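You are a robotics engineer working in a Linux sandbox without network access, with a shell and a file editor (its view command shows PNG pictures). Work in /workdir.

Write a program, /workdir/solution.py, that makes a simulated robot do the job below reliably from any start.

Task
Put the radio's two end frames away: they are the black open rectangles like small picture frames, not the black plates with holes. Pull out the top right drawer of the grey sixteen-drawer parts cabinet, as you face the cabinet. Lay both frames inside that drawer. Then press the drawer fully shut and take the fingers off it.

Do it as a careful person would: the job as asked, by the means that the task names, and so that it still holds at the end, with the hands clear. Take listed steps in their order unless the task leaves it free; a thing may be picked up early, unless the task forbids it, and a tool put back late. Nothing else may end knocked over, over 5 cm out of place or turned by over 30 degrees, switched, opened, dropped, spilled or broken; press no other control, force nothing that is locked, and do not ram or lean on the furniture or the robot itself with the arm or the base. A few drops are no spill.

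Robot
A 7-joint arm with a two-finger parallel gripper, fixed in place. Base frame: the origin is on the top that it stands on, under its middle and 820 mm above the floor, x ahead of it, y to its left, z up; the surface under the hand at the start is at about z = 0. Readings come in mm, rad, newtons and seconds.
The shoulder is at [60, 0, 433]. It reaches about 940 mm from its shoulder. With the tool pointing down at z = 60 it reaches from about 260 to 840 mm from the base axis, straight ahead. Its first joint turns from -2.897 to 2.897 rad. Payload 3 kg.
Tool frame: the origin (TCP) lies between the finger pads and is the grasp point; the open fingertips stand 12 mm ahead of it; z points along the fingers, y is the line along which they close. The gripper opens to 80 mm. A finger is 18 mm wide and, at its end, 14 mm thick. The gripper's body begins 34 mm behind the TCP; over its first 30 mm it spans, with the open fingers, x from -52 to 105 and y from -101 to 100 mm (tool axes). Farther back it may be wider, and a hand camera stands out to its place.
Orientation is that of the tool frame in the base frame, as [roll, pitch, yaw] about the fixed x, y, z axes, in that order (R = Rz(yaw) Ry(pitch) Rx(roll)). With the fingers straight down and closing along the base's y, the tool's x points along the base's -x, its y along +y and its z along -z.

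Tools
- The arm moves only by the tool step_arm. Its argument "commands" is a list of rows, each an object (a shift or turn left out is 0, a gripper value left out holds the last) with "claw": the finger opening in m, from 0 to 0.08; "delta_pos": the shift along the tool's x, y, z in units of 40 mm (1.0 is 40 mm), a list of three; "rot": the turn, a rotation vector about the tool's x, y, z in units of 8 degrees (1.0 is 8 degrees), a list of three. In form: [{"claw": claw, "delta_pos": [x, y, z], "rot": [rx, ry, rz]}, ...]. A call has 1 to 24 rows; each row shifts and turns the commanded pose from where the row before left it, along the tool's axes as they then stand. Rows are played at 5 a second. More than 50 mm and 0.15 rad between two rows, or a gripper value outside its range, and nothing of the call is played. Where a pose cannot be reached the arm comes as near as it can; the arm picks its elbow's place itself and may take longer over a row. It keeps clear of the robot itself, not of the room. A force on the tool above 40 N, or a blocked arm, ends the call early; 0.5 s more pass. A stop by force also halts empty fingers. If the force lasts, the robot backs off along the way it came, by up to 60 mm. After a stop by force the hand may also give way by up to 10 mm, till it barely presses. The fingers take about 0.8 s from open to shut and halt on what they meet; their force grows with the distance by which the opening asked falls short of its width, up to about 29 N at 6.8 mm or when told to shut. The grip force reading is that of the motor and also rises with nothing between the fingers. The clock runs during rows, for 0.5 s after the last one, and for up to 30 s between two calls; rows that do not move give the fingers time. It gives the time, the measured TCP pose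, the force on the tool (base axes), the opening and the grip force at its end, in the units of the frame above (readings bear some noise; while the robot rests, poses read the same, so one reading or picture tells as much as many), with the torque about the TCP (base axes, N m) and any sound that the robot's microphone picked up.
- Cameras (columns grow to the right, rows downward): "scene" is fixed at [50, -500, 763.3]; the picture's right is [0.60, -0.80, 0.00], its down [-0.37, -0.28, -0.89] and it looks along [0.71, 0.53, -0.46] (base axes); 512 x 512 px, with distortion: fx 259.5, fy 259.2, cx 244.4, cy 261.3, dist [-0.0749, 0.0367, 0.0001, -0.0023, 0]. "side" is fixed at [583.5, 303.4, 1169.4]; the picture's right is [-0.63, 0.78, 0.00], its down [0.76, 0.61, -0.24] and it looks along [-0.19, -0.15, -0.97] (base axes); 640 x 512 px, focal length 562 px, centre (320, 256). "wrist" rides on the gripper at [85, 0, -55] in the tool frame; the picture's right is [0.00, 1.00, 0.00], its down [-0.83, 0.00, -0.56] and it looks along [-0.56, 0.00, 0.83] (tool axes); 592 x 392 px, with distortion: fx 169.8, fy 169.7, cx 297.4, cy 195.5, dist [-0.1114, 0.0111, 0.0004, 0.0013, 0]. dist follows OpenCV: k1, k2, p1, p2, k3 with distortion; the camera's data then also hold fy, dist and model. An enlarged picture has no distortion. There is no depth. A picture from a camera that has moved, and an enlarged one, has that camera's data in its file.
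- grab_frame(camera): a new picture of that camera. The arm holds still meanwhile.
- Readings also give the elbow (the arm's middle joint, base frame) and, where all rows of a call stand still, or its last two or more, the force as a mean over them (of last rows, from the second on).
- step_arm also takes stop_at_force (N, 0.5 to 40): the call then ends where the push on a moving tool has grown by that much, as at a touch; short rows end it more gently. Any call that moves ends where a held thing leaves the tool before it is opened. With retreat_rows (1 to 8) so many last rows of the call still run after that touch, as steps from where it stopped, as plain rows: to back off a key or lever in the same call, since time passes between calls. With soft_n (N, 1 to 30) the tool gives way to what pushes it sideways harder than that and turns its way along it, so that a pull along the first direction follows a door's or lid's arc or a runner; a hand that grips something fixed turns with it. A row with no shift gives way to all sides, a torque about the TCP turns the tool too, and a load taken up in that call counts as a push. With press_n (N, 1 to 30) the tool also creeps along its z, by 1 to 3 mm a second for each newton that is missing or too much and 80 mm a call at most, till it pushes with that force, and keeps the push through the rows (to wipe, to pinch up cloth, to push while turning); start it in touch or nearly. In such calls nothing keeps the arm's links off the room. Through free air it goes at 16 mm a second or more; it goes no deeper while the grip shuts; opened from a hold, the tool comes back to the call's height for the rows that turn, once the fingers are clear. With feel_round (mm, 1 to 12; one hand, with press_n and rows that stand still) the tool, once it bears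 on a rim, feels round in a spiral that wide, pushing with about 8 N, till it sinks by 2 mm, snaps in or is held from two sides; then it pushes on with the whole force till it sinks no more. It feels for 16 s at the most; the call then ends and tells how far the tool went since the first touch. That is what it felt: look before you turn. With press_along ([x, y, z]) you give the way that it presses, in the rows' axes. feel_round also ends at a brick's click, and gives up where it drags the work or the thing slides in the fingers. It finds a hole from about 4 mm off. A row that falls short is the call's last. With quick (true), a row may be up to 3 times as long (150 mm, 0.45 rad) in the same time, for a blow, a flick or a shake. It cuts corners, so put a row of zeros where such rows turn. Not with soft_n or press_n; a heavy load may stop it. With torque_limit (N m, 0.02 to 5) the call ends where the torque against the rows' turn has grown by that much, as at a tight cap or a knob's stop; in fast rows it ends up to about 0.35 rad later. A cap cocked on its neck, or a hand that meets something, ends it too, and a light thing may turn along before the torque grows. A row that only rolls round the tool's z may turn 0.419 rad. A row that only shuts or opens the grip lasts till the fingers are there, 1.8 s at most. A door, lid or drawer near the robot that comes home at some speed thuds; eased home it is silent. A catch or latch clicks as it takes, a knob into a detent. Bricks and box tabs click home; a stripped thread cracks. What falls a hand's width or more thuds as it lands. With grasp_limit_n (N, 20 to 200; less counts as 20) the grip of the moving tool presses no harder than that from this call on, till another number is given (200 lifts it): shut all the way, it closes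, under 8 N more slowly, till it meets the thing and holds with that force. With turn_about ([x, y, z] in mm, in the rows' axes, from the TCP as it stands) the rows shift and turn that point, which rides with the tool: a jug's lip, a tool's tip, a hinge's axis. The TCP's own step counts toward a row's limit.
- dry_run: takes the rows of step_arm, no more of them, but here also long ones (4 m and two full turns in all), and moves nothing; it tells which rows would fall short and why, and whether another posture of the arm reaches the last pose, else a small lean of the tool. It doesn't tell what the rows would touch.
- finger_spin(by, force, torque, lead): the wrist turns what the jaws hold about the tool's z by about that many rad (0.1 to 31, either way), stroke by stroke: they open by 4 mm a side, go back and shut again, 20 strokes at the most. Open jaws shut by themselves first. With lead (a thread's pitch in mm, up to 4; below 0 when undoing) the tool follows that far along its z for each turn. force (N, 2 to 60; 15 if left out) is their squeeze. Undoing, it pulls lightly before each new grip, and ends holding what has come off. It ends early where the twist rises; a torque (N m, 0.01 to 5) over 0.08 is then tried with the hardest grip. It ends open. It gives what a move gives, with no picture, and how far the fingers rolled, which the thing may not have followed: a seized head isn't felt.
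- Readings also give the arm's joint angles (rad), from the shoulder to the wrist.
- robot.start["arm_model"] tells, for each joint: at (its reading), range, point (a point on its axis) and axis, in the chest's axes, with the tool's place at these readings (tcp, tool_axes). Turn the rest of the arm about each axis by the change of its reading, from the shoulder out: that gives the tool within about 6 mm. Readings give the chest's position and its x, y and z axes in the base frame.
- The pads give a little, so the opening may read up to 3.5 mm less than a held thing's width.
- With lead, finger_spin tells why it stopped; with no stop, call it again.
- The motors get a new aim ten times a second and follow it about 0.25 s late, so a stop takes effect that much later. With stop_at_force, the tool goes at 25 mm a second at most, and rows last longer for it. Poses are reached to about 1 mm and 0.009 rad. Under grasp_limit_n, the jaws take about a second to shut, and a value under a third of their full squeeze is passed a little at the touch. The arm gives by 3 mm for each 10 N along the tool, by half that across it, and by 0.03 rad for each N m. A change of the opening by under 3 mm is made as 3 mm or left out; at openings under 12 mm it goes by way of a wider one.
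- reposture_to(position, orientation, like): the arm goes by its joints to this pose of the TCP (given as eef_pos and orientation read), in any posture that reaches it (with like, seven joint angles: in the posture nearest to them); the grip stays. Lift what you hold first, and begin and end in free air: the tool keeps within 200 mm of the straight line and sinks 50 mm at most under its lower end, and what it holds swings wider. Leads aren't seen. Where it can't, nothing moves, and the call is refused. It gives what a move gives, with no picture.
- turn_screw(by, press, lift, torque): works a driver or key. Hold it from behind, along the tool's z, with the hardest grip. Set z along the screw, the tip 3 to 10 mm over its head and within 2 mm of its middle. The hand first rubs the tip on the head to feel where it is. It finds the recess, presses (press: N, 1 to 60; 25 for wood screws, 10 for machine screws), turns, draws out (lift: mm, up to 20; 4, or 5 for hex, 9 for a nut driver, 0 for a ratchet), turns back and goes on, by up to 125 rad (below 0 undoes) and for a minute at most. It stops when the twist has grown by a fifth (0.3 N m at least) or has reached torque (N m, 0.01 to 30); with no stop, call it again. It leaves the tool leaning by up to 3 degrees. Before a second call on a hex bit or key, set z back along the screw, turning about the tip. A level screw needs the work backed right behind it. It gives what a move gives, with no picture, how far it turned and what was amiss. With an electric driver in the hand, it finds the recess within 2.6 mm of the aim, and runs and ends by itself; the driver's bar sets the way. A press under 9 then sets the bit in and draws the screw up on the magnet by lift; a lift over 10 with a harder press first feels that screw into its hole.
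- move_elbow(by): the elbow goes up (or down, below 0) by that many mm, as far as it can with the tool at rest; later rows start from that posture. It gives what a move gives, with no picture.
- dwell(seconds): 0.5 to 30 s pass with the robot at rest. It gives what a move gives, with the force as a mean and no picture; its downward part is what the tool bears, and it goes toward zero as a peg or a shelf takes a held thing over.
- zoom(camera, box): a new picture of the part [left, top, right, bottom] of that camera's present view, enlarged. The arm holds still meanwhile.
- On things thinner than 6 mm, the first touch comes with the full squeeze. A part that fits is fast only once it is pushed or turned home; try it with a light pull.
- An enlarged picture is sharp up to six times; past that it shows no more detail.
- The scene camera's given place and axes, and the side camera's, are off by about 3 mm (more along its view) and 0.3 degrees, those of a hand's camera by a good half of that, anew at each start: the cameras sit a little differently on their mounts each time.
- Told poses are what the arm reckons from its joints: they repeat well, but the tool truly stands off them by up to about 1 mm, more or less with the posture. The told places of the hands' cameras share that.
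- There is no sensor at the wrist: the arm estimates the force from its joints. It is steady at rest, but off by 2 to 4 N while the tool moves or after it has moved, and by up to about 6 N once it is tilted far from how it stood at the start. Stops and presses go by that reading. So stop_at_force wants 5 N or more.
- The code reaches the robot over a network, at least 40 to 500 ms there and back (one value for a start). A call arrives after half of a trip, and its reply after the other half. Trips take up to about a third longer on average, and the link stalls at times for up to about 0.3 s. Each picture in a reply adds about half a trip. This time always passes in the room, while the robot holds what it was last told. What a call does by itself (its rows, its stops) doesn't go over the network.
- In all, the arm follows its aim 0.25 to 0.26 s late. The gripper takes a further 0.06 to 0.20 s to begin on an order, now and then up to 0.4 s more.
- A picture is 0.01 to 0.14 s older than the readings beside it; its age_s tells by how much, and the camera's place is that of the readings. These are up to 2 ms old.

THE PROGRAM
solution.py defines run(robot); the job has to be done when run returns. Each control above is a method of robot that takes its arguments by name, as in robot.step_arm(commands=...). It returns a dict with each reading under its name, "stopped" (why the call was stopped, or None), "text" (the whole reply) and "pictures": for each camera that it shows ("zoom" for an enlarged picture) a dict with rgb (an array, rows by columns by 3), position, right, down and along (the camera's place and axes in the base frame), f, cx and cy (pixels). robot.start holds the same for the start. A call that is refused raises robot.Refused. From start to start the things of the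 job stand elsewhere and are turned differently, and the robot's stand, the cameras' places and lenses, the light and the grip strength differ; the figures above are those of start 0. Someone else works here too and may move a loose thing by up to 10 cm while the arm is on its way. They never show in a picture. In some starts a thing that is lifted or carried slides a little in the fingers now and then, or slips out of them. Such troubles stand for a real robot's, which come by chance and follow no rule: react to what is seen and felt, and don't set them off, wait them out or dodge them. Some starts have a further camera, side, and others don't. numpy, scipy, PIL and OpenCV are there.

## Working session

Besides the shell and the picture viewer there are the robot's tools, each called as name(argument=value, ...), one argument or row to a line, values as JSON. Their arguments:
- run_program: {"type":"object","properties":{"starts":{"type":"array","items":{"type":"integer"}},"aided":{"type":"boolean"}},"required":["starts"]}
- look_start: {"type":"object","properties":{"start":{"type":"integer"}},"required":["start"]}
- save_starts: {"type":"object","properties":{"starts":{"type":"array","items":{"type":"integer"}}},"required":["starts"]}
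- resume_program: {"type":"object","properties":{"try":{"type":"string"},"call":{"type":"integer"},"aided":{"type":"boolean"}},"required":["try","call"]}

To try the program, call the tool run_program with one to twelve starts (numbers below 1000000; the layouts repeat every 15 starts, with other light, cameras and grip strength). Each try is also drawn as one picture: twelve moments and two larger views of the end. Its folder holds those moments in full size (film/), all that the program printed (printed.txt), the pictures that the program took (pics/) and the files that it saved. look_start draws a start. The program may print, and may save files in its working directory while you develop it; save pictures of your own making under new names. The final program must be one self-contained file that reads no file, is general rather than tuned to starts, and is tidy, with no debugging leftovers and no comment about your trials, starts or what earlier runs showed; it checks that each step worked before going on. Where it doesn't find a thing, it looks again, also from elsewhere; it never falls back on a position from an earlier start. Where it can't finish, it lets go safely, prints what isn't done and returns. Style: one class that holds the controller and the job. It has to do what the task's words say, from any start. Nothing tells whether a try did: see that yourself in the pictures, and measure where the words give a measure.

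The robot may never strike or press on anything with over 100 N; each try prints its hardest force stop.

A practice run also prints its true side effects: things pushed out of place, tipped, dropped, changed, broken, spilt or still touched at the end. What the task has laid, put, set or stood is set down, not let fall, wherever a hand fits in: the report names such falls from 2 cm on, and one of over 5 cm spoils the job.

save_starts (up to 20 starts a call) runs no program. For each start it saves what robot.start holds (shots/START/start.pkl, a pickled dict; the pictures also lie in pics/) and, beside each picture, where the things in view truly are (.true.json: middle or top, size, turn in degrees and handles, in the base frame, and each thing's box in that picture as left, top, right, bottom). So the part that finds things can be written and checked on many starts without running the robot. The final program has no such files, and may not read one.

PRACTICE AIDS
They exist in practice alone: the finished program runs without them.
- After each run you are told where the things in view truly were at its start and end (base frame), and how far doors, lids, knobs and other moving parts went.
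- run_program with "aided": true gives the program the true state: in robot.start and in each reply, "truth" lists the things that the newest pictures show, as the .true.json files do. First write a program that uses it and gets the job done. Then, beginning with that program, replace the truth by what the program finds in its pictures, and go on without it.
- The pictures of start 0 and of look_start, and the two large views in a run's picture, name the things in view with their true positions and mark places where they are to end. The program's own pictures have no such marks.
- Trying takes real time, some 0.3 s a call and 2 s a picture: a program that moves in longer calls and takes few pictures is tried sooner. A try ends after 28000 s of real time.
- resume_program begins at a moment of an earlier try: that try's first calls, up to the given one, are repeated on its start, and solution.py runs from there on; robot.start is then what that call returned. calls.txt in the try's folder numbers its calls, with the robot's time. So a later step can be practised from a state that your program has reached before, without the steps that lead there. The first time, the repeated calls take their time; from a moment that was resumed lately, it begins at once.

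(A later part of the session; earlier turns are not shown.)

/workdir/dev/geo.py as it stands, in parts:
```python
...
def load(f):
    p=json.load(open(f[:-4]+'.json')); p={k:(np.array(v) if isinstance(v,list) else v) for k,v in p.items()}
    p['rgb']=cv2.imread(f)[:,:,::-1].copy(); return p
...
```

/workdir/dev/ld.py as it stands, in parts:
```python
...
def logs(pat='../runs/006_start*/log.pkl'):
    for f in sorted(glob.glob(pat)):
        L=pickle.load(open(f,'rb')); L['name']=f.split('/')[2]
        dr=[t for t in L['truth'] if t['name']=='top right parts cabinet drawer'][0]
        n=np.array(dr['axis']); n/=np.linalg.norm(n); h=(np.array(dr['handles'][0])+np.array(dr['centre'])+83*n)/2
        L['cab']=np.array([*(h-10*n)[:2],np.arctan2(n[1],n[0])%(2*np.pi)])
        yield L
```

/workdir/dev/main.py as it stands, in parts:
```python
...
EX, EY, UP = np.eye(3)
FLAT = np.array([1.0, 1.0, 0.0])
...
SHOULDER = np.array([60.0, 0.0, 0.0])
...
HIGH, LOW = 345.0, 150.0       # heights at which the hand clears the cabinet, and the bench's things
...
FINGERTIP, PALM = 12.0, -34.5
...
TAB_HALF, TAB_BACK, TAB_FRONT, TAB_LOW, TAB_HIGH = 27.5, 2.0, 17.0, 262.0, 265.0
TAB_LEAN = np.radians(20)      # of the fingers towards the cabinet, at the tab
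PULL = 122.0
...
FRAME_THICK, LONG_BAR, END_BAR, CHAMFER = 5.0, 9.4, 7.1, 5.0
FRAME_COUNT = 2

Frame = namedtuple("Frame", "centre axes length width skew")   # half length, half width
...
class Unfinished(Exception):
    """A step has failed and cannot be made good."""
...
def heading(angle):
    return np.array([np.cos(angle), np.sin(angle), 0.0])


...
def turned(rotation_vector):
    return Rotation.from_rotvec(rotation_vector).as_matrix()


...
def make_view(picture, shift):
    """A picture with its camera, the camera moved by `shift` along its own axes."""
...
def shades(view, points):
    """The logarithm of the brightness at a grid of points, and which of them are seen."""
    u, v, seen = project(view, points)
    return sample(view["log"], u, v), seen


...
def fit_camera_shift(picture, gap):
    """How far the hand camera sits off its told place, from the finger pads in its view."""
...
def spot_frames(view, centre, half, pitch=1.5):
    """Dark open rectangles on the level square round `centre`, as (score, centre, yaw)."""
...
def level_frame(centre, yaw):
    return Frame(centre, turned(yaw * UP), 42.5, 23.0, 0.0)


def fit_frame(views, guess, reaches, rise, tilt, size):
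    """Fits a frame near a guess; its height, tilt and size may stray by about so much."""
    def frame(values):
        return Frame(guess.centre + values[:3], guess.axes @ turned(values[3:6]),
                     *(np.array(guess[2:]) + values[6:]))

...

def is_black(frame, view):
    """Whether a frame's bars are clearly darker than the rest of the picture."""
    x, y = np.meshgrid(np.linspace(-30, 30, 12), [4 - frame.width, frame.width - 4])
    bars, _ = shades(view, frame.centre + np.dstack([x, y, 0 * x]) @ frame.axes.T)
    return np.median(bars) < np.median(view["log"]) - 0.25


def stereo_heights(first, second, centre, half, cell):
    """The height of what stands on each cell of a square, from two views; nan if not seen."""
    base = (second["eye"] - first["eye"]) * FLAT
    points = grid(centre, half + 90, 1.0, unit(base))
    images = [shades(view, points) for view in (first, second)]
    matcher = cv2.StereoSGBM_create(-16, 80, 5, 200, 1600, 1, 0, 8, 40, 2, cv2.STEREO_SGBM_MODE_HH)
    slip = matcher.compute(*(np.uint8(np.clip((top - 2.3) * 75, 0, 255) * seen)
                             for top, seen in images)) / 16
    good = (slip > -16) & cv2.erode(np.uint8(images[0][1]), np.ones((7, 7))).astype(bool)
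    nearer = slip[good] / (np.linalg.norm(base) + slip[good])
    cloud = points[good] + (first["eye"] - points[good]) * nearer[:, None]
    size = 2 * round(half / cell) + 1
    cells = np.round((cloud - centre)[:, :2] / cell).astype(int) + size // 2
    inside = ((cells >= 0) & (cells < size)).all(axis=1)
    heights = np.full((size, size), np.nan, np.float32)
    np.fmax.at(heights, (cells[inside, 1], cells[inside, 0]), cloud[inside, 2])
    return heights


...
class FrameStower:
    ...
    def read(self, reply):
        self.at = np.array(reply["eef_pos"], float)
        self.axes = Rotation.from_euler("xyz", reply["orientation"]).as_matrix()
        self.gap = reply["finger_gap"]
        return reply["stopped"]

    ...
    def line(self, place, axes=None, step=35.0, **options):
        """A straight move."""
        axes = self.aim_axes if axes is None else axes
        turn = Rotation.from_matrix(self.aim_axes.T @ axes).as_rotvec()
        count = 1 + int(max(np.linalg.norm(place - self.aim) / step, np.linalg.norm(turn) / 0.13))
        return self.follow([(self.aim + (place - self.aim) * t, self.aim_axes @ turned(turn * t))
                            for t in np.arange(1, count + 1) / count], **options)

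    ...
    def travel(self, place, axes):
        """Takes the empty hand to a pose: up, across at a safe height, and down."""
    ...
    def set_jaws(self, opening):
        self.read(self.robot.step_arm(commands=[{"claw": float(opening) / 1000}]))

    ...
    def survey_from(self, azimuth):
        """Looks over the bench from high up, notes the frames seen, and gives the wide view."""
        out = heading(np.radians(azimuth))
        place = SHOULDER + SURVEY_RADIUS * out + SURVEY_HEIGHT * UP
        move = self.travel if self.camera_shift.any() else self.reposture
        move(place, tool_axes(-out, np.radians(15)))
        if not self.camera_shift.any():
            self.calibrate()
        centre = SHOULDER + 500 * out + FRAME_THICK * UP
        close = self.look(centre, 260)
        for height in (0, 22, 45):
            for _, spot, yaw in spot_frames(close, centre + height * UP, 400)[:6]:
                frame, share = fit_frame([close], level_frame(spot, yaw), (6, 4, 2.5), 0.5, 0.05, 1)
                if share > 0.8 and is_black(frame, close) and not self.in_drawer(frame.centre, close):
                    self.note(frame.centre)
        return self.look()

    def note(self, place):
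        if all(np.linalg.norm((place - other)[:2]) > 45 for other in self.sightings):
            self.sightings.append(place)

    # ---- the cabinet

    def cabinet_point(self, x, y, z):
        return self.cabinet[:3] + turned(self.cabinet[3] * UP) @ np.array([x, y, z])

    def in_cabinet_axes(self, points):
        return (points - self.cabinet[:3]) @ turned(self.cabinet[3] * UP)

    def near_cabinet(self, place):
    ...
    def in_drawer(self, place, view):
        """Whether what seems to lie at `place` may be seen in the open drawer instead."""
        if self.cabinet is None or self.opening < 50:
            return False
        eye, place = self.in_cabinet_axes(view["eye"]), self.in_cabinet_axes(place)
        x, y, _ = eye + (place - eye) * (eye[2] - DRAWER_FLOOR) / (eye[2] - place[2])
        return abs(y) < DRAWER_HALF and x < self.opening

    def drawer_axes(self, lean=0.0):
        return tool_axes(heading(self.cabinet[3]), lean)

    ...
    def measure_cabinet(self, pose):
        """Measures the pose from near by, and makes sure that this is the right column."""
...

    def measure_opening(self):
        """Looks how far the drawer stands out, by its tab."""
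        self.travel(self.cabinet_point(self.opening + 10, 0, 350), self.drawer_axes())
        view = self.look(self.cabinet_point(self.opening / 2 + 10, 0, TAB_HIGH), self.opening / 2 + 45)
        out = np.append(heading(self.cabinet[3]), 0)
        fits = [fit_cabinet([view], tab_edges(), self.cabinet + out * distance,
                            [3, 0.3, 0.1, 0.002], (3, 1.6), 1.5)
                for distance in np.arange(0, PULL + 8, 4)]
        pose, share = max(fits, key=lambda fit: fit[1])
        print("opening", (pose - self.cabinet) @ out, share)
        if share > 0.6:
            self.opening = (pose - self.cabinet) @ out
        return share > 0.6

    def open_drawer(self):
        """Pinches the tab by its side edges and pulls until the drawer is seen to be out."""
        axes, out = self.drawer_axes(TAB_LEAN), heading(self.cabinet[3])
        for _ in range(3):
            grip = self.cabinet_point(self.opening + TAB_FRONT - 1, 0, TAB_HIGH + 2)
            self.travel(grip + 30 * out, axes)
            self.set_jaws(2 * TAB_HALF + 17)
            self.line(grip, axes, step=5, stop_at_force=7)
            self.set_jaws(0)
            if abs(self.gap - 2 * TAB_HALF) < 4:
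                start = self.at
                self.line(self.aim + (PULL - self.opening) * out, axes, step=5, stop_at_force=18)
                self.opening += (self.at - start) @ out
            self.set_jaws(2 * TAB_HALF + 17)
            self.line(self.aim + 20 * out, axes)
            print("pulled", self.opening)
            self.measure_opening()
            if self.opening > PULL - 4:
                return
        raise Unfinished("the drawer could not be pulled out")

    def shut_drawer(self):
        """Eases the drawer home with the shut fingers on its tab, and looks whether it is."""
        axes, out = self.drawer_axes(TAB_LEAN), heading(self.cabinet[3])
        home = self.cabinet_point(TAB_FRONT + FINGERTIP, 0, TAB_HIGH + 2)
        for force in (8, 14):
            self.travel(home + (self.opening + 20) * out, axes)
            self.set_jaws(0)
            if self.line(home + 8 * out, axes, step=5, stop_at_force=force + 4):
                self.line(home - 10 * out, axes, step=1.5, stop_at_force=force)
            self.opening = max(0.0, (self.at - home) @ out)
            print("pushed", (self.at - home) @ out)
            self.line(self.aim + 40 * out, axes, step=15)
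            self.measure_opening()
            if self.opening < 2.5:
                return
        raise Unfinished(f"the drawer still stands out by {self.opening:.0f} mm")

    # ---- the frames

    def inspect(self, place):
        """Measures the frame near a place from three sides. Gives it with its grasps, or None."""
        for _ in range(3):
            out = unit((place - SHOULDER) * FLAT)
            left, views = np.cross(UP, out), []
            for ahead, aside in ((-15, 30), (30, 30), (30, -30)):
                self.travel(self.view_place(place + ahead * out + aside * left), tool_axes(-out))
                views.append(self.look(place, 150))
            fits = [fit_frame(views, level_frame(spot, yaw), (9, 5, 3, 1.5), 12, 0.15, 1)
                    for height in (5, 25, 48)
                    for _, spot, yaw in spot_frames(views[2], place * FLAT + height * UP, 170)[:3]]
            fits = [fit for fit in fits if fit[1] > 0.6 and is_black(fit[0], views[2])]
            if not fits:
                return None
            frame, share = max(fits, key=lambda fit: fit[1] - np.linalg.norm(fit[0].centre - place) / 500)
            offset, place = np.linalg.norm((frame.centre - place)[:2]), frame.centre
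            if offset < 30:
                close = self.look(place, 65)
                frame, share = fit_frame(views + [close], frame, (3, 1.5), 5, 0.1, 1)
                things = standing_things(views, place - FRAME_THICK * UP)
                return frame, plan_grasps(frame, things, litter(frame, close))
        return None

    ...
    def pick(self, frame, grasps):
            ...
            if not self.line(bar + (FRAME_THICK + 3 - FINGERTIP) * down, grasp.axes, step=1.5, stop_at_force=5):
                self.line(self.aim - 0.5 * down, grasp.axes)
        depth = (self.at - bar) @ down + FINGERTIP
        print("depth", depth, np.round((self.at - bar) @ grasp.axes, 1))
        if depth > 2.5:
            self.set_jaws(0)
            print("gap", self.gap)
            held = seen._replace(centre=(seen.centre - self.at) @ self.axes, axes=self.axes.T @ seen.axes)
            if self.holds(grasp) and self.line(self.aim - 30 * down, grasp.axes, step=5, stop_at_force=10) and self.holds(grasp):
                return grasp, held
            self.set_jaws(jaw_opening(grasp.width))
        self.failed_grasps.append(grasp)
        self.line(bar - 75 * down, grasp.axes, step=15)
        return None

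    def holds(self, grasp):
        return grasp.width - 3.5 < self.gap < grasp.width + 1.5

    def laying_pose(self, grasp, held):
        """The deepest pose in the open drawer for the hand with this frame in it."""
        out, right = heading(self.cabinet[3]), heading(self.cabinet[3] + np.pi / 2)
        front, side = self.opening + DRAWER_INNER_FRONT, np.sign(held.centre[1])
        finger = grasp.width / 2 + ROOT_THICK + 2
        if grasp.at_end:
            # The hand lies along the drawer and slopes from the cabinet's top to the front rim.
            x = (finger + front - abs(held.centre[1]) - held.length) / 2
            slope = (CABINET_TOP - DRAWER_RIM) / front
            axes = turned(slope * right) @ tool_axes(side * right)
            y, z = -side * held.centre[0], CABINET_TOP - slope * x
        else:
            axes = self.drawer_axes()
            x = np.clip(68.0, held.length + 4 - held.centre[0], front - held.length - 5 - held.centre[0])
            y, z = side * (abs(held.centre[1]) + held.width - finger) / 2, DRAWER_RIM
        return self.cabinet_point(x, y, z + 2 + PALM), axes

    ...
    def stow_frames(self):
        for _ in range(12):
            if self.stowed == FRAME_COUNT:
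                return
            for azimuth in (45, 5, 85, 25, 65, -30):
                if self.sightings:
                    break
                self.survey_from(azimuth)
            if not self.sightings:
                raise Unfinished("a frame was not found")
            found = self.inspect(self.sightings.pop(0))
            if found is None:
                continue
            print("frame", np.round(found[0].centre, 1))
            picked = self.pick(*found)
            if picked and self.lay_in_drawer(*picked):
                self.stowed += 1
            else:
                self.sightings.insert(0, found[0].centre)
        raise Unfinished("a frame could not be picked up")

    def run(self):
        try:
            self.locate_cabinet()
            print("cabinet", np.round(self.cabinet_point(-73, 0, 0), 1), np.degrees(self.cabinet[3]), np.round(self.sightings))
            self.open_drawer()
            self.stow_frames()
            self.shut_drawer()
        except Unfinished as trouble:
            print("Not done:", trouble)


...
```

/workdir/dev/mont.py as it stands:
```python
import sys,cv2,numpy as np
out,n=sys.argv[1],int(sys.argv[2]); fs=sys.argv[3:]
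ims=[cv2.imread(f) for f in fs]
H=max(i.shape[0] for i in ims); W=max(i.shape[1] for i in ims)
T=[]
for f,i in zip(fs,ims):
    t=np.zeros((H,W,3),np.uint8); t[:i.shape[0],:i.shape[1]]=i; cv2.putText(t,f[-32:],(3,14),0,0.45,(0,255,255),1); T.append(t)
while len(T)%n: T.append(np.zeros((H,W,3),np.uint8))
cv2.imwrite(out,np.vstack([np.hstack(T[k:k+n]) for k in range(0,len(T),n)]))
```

View /workdir/runs/007_start29/film.png

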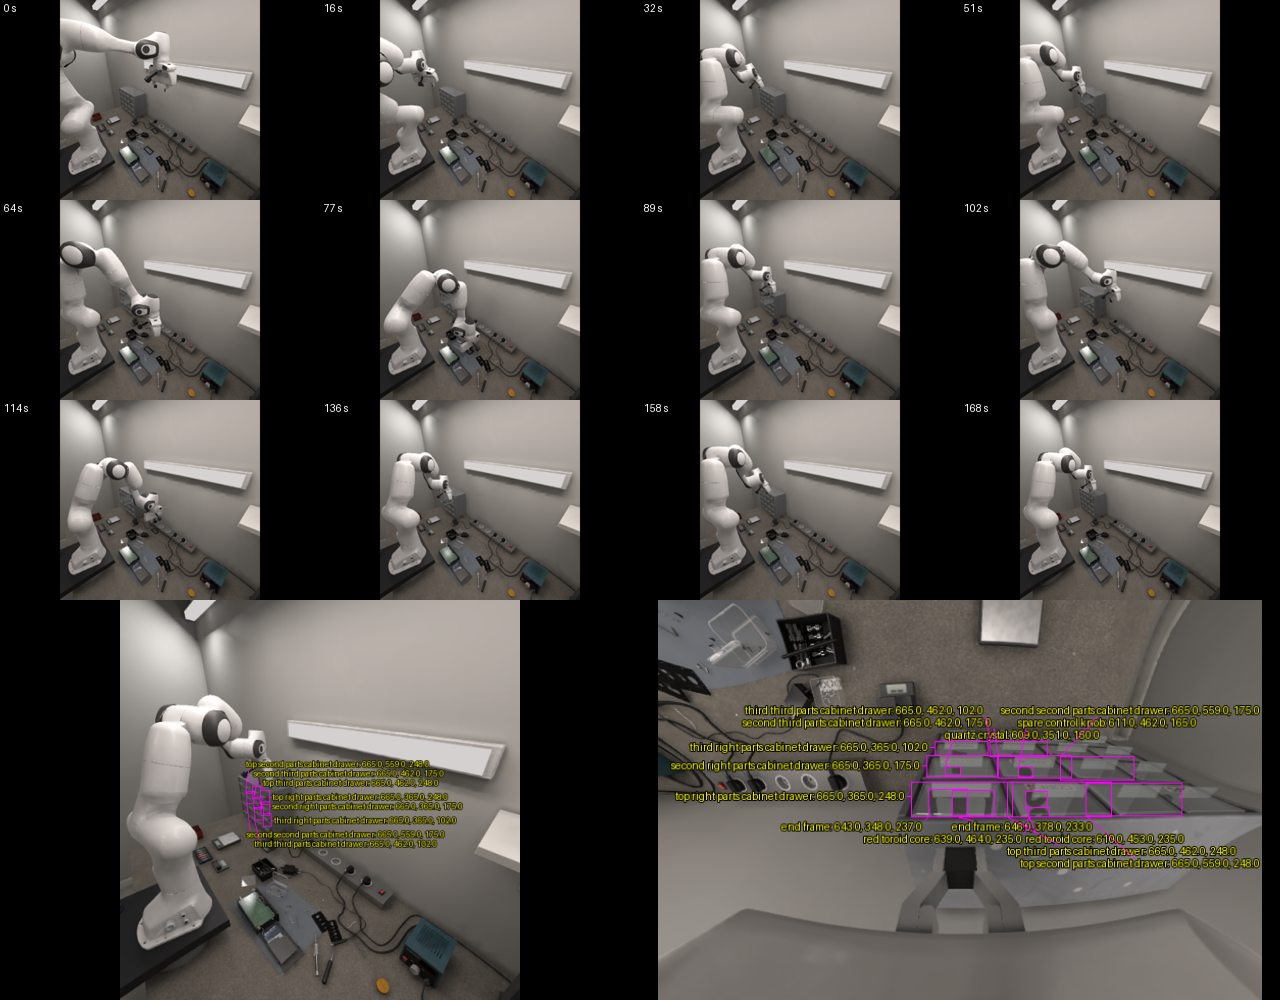

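```bash
cd /workdir; python dev/mont.py dev/m.png 3 runs/007_start22/pics/035_zoom.png runs/007_start29/pics/{033,110,121,061,067,093,099}_zoom.png runs/007_start0/pics/0{41,42}_zoom.png 2>&1 | tail -1 || true; ls runs/007_start0/pics | grep png | head -30 | tr '\n' ' '; python dev/mont.py dev/m.png 4 runs/007_start22/pics/035_zoom.png runs/007_start29/pics/{033,110,121,061,067,093,099}_zoom.png
```

```text
AttributeError: 'NoneType' object has no attribute 'shape'
000_scene.png 000_side.png 000_wrist.png 002_zoom.png 003_zoom.png 004_wrist.png 007_zoom.png 008_wrist.png 011_zoom.png 012_wrist.png 016_zoom.png 018_zoom.png 033_zoom.png 037_zoom.png 039_zoom.png 042_zoom.png 046_zoom.png 048_zoom.png 050_zoom.png 053_zoom.png 055_zoom.png 058_zoom.png 062_zoom.png 064_zoom.png 068_zoom.png 069_zoom.png 074_zoom.png 078_zoom.png 080_zoom.png 084_zoom.png 
```

View /workdir/dev/m.png

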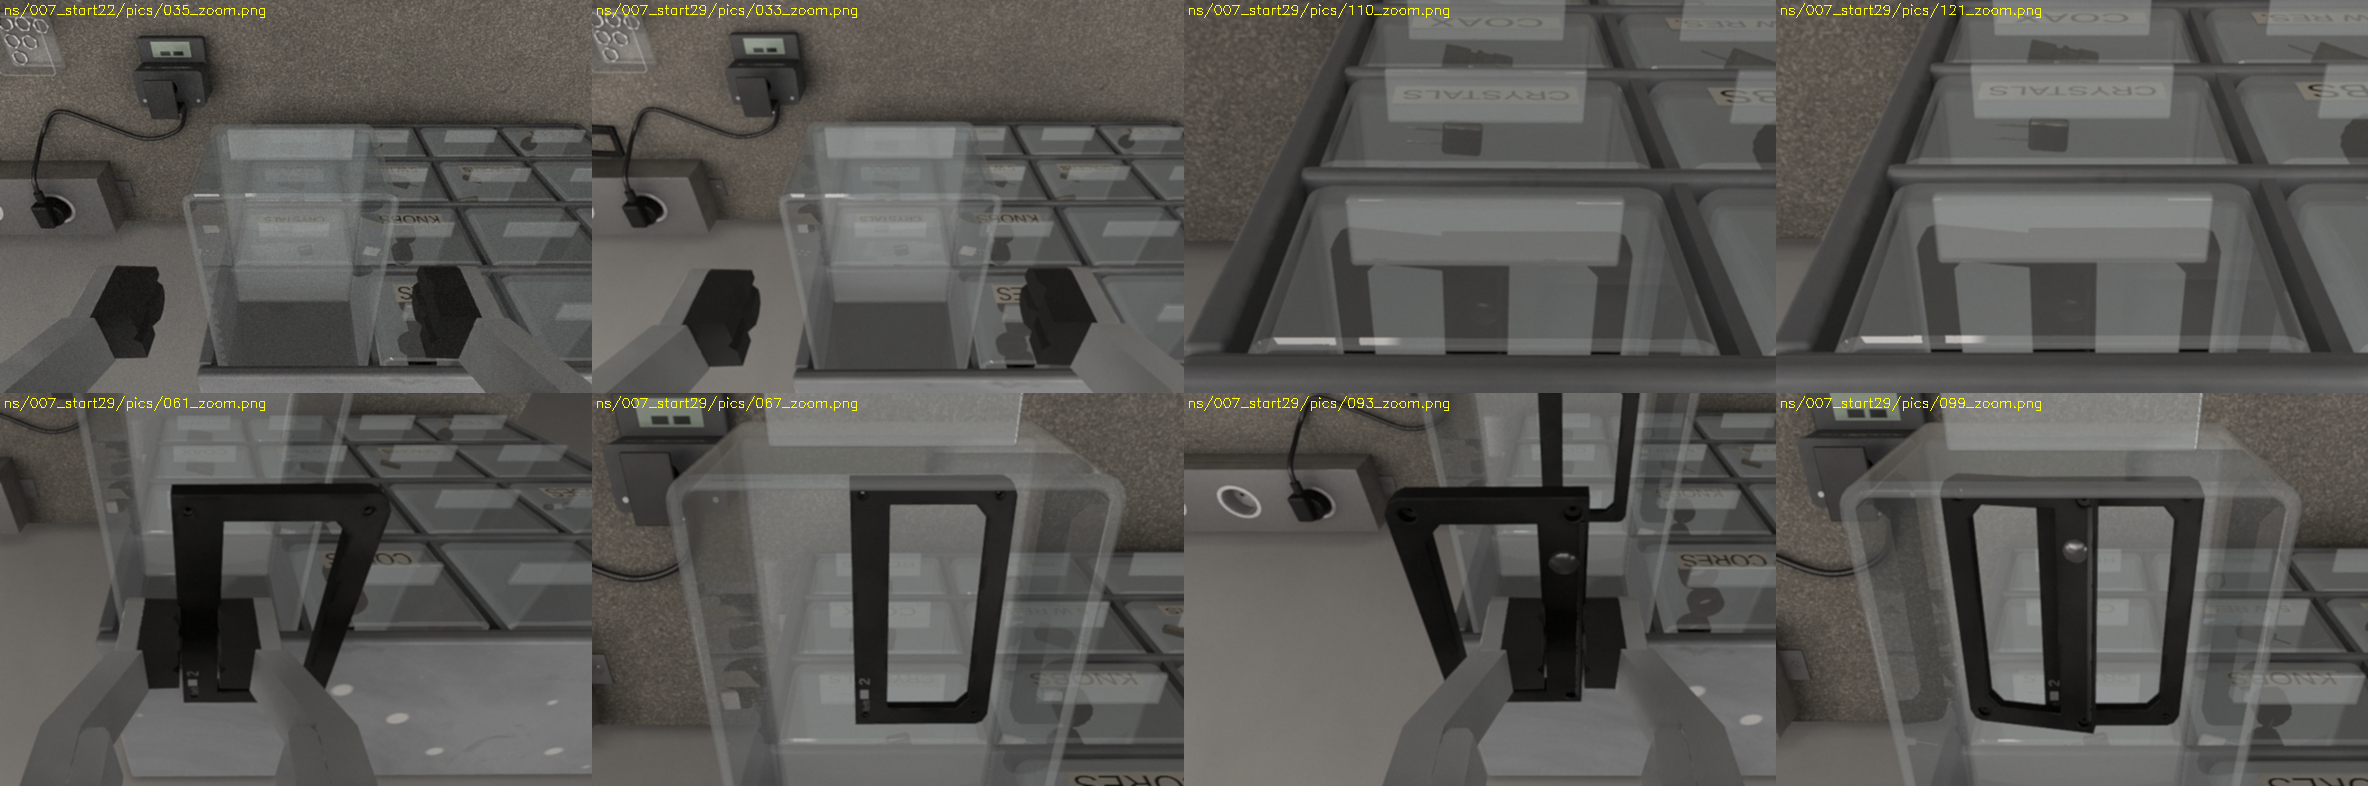

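```bash
cd /workdir; python dev/mont.py dev/m.png 3 runs/007_start0/pics/{003,007,011,042,048,050}_zoom.png
```

```text
(no output)
```

View /workdir/dev/m.png

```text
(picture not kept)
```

```bash
cd /workdir/dev; cat > t13.py <<'EOF'
from main import *; from ld import *; from geo import load; import glob,sys
np.set_printoptions(precision=2,suppress=True,linewidth=200)
def feats(frame,view):
    def med(x,y):
        x,y=np.meshgrid(x,y); return shades(view,frame.centre+np.dstack([x,y,0*x])@frame.axes.T)[0]
    bars=med(np.linspace(-30,30,12),[4-frame.width,frame.width-4])
    ends=med([3.5-frame.length,frame.length-3.5],np.linspace(-12,12,6))
    ins=med(np.linspace(-25,25,10),np.array([-5,0,5])+frame.skew)
    out=np.concatenate([med(np.linspace(-35,35,10),[-frame.width-9,frame.width+9]).ravel(),med([-frame.length-9,frame.length+9],np.linspace(-15,15,5)).ravel()])
    b=np.median(bars)
    return np.array([b-np.median(view['log']),b-np.median(ins),b-np.median(out),np.median(ins)-np.median(out),np.median(ends)-b])
def scan(name,view,centre,truth):
    for h in (0,22,45):
        for sc,spot,yaw in spot_frames(view,centre+h*UP,400)[:6]:
            fr,sh=fit_frame([view],level_frame(spot,yaw),(6,4,2.5),.5,.05,1)
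            d=min(np.linalg.norm((fr.centre-t)[:2]) for t in truth)
            if sh>.6 and (d>45 or h==0): print(name,'TRUE ' if d<45 else 'false',h,fr.centre.round(),round(sc,2),round(sh,2),feats(fr,view),np.array([2*fr.length,2*fr.width,fr.skew]))
T={'0':[(418,-106,0),(587,-86,0)],'22':[(406,185,0),(474,330,0)],'29':[(418,-156,0),(615,-10,0)]}
for k,tr in T.items():
    s=fit_camera_shift(load(f'../runs/007_start{k}/pics/002_zoom.png'),80.2)[0]
    for n,az in (('003',85),('007',45),('011',5)):
        v=make_view(load(f'../runs/007_start{k}/pics/{n}_zoom.png'),s)
        scan(k+'/'+n,v,SHOULDER+500*heading(np.radians(az))+5*UP,np.array(tr))
for L in logs():
    s=fit_camera_shift(L['fing'],L['fing']['gap'])[0]
    tr=np.array([f['centre'] for f in L['frames']])
    for j in range(3):
        v=make_view(L[f'z{j}'],s); c=v['eye']+v['axes'][2]*(5-v['eye'][2])/v['axes'][2][2]
        scan(L['name'][-2:]+f'/z{j}',v,c,tr)
EOF
python t13.py | sort -k2,2 -s | cut -c1-150
```

```text
0/011 TRUE  0 [586. -86.   5.] 1.0 0.98 [-0.97 -0.9  -0.85  0.05 -0.01] [84.57 44.35  1.94]
0/011 TRUE  0 [ 417. -106.    5.] 1.0 1.0 [-0.7  -0.8  -0.77  0.03  0.02] [85.97 47.96  2.04]
22/007 TRUE  0 [406. 186.   5.] 1.0 1.0 [-0.7  -0.78 -0.76  0.02  0.01] [85.97 47.88  2.  ]
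22/007 TRUE  0 [475. 331.   5.] 0.95 1.0 [-0.92 -0.8  -0.85 -0.05 -0.04] [84.81 44.29 -2.27]
22/011 TRUE  0 [406. 186.   5.] 1.0 0.99 [-0.69 -0.79 -0.79 -0.   -0.02] [86.11 47.21  1.95]
22/011 TRUE  0 [475. 331.   5.] 0.98 1.0 [-0.95 -0.82 -0.88 -0.06 -0.  ] [84.82 44.27 -2.05]
29/011 TRUE  0 [ 418. -158.    5.] 1.0 0.98 [-0.66 -0.75 -0.74  0.01 -0.01] [85.7  47.92  2.04]
29/011 TRUE  0 [615. -12.   5.] 0.99 0.86 [-1.04 -0.91 -0.92 -0.02  0.04] [84.01 44.42 -1.85]
20/z2 TRUE  0 [606. -62.   5.] 1.0 1.0 [-0.99 -0.9  -0.89  0.    0.01] [83.98 44.01 -2.  ]
22/z1 TRUE  0 [475. 332.   5.] 0.95 0.99 [-0.9  -0.79 -0.86 -0.06  0.  ] [84.61 44.23 -2.09]
23/z1 TRUE  0 [562. 258.   5.] 0.99 1.0 [-0.91 -0.8  -0.85 -0.05 -0.07] [84.49 44.4  -2.1 ]
25/z1 TRUE  0 [399. 308.   5.] 0.92 1.0 [-0.87 -0.82 -0.86 -0.04  0.05] [84.72 44.29 -2.1 ]
26/z1 TRUE  0 [541. 230.   5.] 0.93 0.97 [-0.82 -0.68 -0.82 -0.14 -0.02] [85.12 44.35  2.07]
29/z2 TRUE  0 [615. -12.   5.] 0.99 1.0 [-1.06 -0.94 -0.95 -0.01  0.05] [83.66 45.02 -2.07]
33/z0 TRUE  0 [378. 477.   5.] 1.0 1.0 [-0.99 -0.94 -0.89  0.04 -0.04] [84.1  46.03  2.26]
33/z1 TRUE  0 [388. 471.   5.] 0.57 0.63 [-0.96 -0.94 -0.83  0.1   0.84] [85.   46.21  2.  ]
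36/z1 TRUE  0 [535. 289.   5.] 0.98 1.0 [-0.95 -0.87 -0.89 -0.02  0.02] [84.63 44.14 -1.99]
0/003 false 0 [305. 518.   5.] 0.82 0.8 [-0.39 -0.97 -0.38  0.59  0.34] [85.48 49.38 -0.58]
0/003 false 0 [305. 484.   5.] 0.56 0.66 [-0.37 -0.8  -0.37  0.43 -0.02] [84.49 49.37 -0.69]
0/003 false 22 [296. 508.  27.] 0.82 0.78 [-0.39 -0.96 -0.41  0.56  0.33] [84.38 47.37 -0.57]
0/003 false 22 [296. 483.  27.] 0.71 0.81 [-0.4  -0.96 -0.33  0.64  0.15] [87.47 48.38 -0.51]
0/003 false 45 [286. 474.  50.] 0.89 0.8 [-0.35 -0.92 -0.31  0.61  0.09] [85.49 46.03 -0.49]
0/003 false 45 [286. 497.  50.] 0.75 0.76 [-0.4  -0.96 -0.41  0.56  0.33] [83.86 45.05 -0.6 ]
0/003 false 45 [191. 426.  50.] 0.55 0.65 [-0.65 -0.48 -0.34  0.14 -0.23] [85.15 50.55  2.44]
0/007 false 0 [506. 292.   5.] 0.71 0.61 [-0.54 -0.49 -0.39  0.1   0.29] [84.73 42.67  3.7 ]
0/007 false 0 [302. 502.   5.] 0.65 0.79 [-0.15 -0.7  -0.1   0.61  0.13] [84.53 45.29  1.25]
0/007 false 22 [299. 482.  27.] 0.64 0.83 [-0.16 -0.62 -0.15  0.47 -0.22] [86.73 43.7   1.28]
0/007 false 45 [390. 109.  50.] 0.72 0.63 [-1.66 -0.79 -1.44 -0.65  0.14] [84.84 47.38 -3.37]
0/007 false 45 [297. 470.  50.] 0.69 0.82 [-0.16 -0.54 -0.16  0.38 -0.21] [85.66 42.    1.37]
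0/007 false 45 [199. 421.  50.] 0.6 0.76 [-0.61 -0.35 -0.4  -0.05 -0.1 ] [85.12 46.26 -0.23]
0/011 false 0 [424. 149.   5.] 0.66 0.61 [-1.74 -0.78 -1.12 -0.34  0.21] [87.64 44.53 -2.35]
22/003 false 0 [-98. 527.   5.] 0.67 0.72 [-0.15 -0.67 -0.14  0.53 -0.15] [84.99 45.45  1.11]
22/003 false 22 [242. 320.  27.] 0.89 0.65 [-1.29 -0.58 -1.06 -0.48  0.07] [87.98 44.83 -3.5 ]
22/003 false 22 [-94. 519.  27.] 0.65 0.82 [-0.12 -0.58 -0.13  0.45 -0.23] [86.79 43.98  0.91]
22/003 false 45 [-87. 508.  50.] 0.65 0.78 [-0.15 -0.57 -0.17  0.4  -0.18] [85.66 42.38  0.91]
22/003 false 45 [-121.  405.   50.] 0.63 0.61 [-0.62 -0.47 -0.39  0.08  0.  ] [85.12 46.17 -1.92]
22/007 false 45 [246. 314.  50.] 0.58 0.65 [-0.62  0.22 -0.1  -0.32  0.21] [82.98 42.23 -1.07]
29/003 false 0 [309. 468.   5.] 0.76 0.74 [-0.44 -0.91 -0.41  0.5   0.32] [85.81 48.37 -0.33]
29/003 false 0 [309. 435.   5.] 0.51 0.65 [-0.44 -0.83 -0.4   0.43  0.13] [85.   48.29 -0.17]
29/003 false 22 [299. 460.  27.] 0.81 0.72 [-0.43 -0.87 -0.42  0.45  0.27] [84.39 46.05 -0.4 ]
29/003 false 22 [300. 435.  27.] 0.65 0.75 [-0.43 -0.86 -0.39  0.46  0.24] [87.62 47.09 -0.3 ]
29/003 false 45 [290. 426.  50.] 0.76 0.65 [-0.45 -0.72 -0.44  0.28  0.13] [87.6  44.92  0.84]
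29/003 false 45 [195. 418.  50.] 0.46 0.66 [-0.64 -0.48 -0.31  0.17 -0.25] [84.22 50.05  2.64]
29/007 false 0 [304. 449.   5.] 0.68 0.68 [-0.23 -0.73 -0.18  0.55  0.13] [84.5  45.33  0.96]
29/007 false 22 [399.  49.  27.] 0.96 0.6 [-1.84 -1.19 -1.65 -0.46  0.73] [88.14 42.06 -1.98]
29/007 false 22 [302. 438.  27.] 0.6 0.63 [-0.21 -0.71 -0.17  0.54  0.1 ] [83.96 44.08  0.64]
29/011 false 0 [425.  94.   5.] 0.73 0.6 [-1.8  -0.87 -1.39 -0.52  0.34] [86.95 43.58 -2.87]
29/011 false 22 [399.  54.  27.] 0.6 0.64 [-0.83 -0.13 -0.33 -0.2   0.38] [85.34 43.42 -5.86]
29/011 false 22 [421.  91.  27.] 0.56 0.66 [-1.82 -0.88 -1.42 -0.54  0.31] [84.67 41.67 -3.02]
20/z0 false 0 [305. 470.   5.] 0.86 0.67 [-0.32 -1.07 -0.32  0.75  0.19] [85.56 47.61  0.19]
20/z0 false 22 [299. 437.  27.] 0.88 0.78 [-0.32 -1.01 -0.27  0.74  0.1 ] [87.36 46.03  0.29]
20/z0 false 22 [299. 463.  27.] 0.66 0.68 [-0.28 -0.99 -0.24  0.75  0.16] [85.5  45.77  0.08]
20/z0 false 22 [196. 428.  27.] 0.56 0.66 [-0.7  -0.47 -0.54 -0.07 -0.36] [84.73 48.15 -0.72]
20/z0 false 45 [292. 429.  50.] 0.87 0.76 [-0.3  -0.96 -0.28  0.68  0.1 ] [85.58 44.23  0.06]
22/z0 false 0 [185. 530.   5.] 0.64 0.63 [-0.46 -0.59 -0.35  0.24  0.21] [84.95 40.32  4.6 ]
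22/z0 false 0 [153. 784.   5.] 0.6 0.65 [-0.25 -0.39 -0.15  0.25 -0.03] [86.41 44.85 -2.4 ]
22/z0 false 22 [153. 763.  27.] 0.59 0.65 [-0.23 -0.37 -0.13  0.24 -0.05] [85.44 43.73 -1.86]
22/z0 false 22 [182. 520.  27.] 0.57 0.62 [-0.44 -0.51 -0.33  0.18  0.25] [84.97 38.8   4.48]
22/z0 false 45 [153. 740.  50.] 0.56 0.65 [-0.21 -0.34 -0.09  0.25 -0.07] [84.54 42.34 -1.39]
23/z0 false 0 [199. 738.   5.] 0.66 0.6 [-0.2  -0.43 -0.17  0.26 -0.01] [84.72 42.96 -2.11]
23/z0 false 0 [223. 494.   5.] 0.65 0.61 [-0.43 -0.13 -0.33 -0.2   0.2 ] [84.96 39.96  1.12]
23/z0 false 22 [198. 718.  27.] 0.63 0.6 [-0.19 -0.41 -0.15  0.26 -0.09] [84.53 42.36 -1.69]
23/z0 false 45 [196. 698.  50.] 0.59 0.6 [-0.16 -0.38 -0.11  0.26 -0.1 ] [84.38 42.12 -1.38]
23/z0 false 45 [ 39. 860.  50.] 0.47 0.65 [-0.16 -0.29  0.03  0.32 -0.03] [84.87 46.74  6.44]
25/z0 false 0 [153. 566.   5.] 0.82 0.66 [-0.4  -0.44 -0.27  0.17  0.16] [83.54 39.92  4.11]
25/z0 false 22 [155. 551.  27.] 0.68 0.64 [-0.38 -0.34 -0.27  0.07 -0.01] [84.36 38.74  4.41]
29/z0 false 0 [307. 448.   5.] 0.89 0.71 [-0.35 -1.08 -0.34  0.74  0.32] [84.24 46.86  0.29]
29/z0 false 0 [307. 469.   5.] 0.76 0.72 [-0.3  -1.05 -0.31  0.73  0.22] [86.42 46.45  0.39]
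29/z0 false 22 [301. 435.  27.] 0.9 0.71 [-0.35 -1.01 -0.34  0.66  0.18] [87.49 45.4   0.32]
29/z0 false 22 [301. 460.  27.] 0.79 0.67 [-0.27 -0.98 -0.28  0.7   0.18] [85.47 44.59  0.32]
29/z0 false 45 [295. 427.  50.] 0.89 0.69 [-0.36 -0.89 -0.33  0.56  0.24] [85.19 42.74  2.21]
29/z1 false 22 [498. 239.  27.] 0.51 0.62 [-0.36 -0.42 -0.26  0.17  0.14] [84.98 39.16  4.56]
33/z0 false 0 [118. 602.   5.] 0.75 0.65 [-0.49 -0.55 -0.33  0.21  0.19] [84.13 39.93  4.55]
33/z0 false 22 [117. 590.  27.] 0.6 0.64 [-0.47 -0.55 -0.34  0.21  0.2 ] [84.95 38.61  4.53]
36/z0 false 22 [228. 473.  27.] 0.46 0.61 [-0.39 -0.43 -0.29  0.14  0.17] [85.58 38.13  4.31]
```

```bash
cd /workdir/dev; python - <<'EOF'
s=open('main.py').read()
def sub(a,b,new):
    global s
    i=s.index(a); j=s.index(b,i); s=s[:i]+new+s[j:]
sub('def is_black(','def stereo_heights(','''def flaws(frame, view):
    """How far a fitted frame is from an evenly black one with the ground showing through it."""
    def shade(xs, ys):
        x, y = np.meshgrid(xs, ys)
        return np.median(shades(view, frame.centre + np.dstack([x, y, 0 * x]) @ frame.axes.T)[0])

    along, both = np.linspace(-28, 28, 12), np.array([-1, 1])
    bars = shade(along, both * (frame.width - 4))
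    ends = shade(both * (frame.length - END_BAR / 2), along / 3)
    inside = shade(along, both * 4 + frame.skew)
    outside = shade(along, both * (frame.width + 9))
    excess = np.array([0.6 - (min(inside, outside) - bars), abs(inside - outside) - 0.2,
                       abs(ends - bars) - 0.15, abs(abs(frame.skew) - SKEW) - 0.7,
                       abs(frame.width - HALF_WIDTH) - 1.4])
    return np.maximum(excess, 0) @ [1.0, 0.4, 0.5, 0.1, 0.1]


''')
s=s.replace("FRAME_COUNT = 2\n","HALF_LENGTH, HALF_WIDTH, SKEW = 42.5, 23.0, 2.0\nFRAME_COUNT = 2\n")
s=s.replace("Frame(centre, turned(yaw * UP), 42.5, 23.0, 0.0)","Frame(centre, turned(yaw * UP), HALF_LENGTH, HALF_WIDTH, 0.0)")
s=s.replace('''                if share > 0.8 and is_black(frame, close) and not self.in_drawer(frame.centre, close):
                    self.note(frame.centre)
''','''                likeness = share - flaws(frame, close)
                if likeness > 0.55 and not self.in_drawer(frame.centre, close):
                    self.note(frame.centre, likeness)
''')
sub('    def note(self, place):','    # ---- the cabinet','''    def note(self, place, likeness):
        """Adds a sighting; of those at one place the best is kept."""
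        ranked = sorted(self.sightings + [(likeness, place)], key=lambda sighting: -sighting[0])
        self.sightings = []
        for likeness, place in ranked:
            if all(np.linalg.norm((place - other)[:2]) > 45 for _, other in self.sightings):
                self.sightings.append((likeness, place))

''')
sub('    def measure_opening(self):','    # ---- the frames\n\n    def inspect','''    def open_drawer(self):
        """Pinches the tab by its side edges and pulls it out; the grip tells that it came along."""
        axes, out = self.drawer_axes(TAB_LEAN), heading(self.cabinet[3])
        for _ in range(3):
            grip = self.cabinet_point(TAB_FRONT - 1, 0, TAB_HIGH + 2)
            self.travel(grip + 30 * out, axes)
            self.set_jaws(2 * TAB_HALF + 17)
            self.line(grip, axes, step=5, stop_at_force=7)
            self.set_jaws(0)
            start = self.at
            if self.holds(2 * TAB_HALF):
                self.line(self.aim + PULL * out, axes, step=5, stop_at_force=18)
            self.opening, followed = (self.at - start) @ out, self.holds(2 * TAB_HALF)
            self.set_jaws(2 * TAB_HALF + 17)
            self.line(self.aim + 20 * out, axes)
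            if followed and self.opening > PULL - 5:
                return
            self.shut_drawer()
            self.measure_cabinet(self.cabinet)
        raise Unfinished("the drawer could not be pulled out")

    def shut_drawer(self):
        """Eases the drawer home with the shut fingers on its tab, till they are stopped there."""
        axes, out = self.drawer_axes(TAB_LEAN), heading(self.cabinet[3])
        home = self.cabinet_point(TAB_FRONT + FINGERTIP, 0, TAB_HIGH + 2)
        for force in (8, 14):
            self.travel(home + (self.opening + 20) * out, axes)
            self.set_jaws(0)
            self.line(home + 8 * out, axes, step=5, stop_at_force=force + 4)
            stopped = not self.line(home - 10 * out, axes, step=1.5, stop_at_force=force)
            self.opening = max(0.0, (self.at - home) @ out)
            print("pushed", round((self.at - home) @ out, 1), stopped)
            self.line(self.aim + 30 * out, axes, step=15)
            if stopped and self.opening < 3:
                return
        raise Unfinished(f"the drawer still stands out by {self.opening:.0f} mm")

''')
s=s.replace('''            fits = [fit for fit in fits if fit[1] > 0.6 and is_black(fit[0], views[2])]
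''','''            fits = [(frame, share - flaws(frame, views[2])) for frame, share in fits]
            fits = [fit for fit in fits if fit[1] > 0.55]
''')
s=s.replace("self.holds(grasp)","self.holds(grasp.width)")
sub('    def holds(self, grasp):','    def laying_pose','''    def holds(self, width):
        return width - 3.5 < self.gap < width + 2

''')
s=s.replace("self.inspect(self.sightings.pop(0))","self.inspect(self.sightings.pop(0)[1])").replace("self.sightings.insert(0, found[0].centre)","self.note(found[0].centre, 2.0)")
s=s.replace("np.round(self.sightings))","[(round(a, 2), *np.round(b).tolist()) for a, b in self.sightings])")
s=s.replace("x = np.clip(68.0,","x = np.clip(57.0 + 10 * self.stowed,")
s=s.replace('''            self.shut_drawer()
        except''','''            self.shut_drawer()
            self.line(self.aim * FLAT + (HIGH + 40) * UP)
        except''')
open('main.py','w').write(s)
EOF
cp main.py ../solution.py
```

```text
(no output)
```

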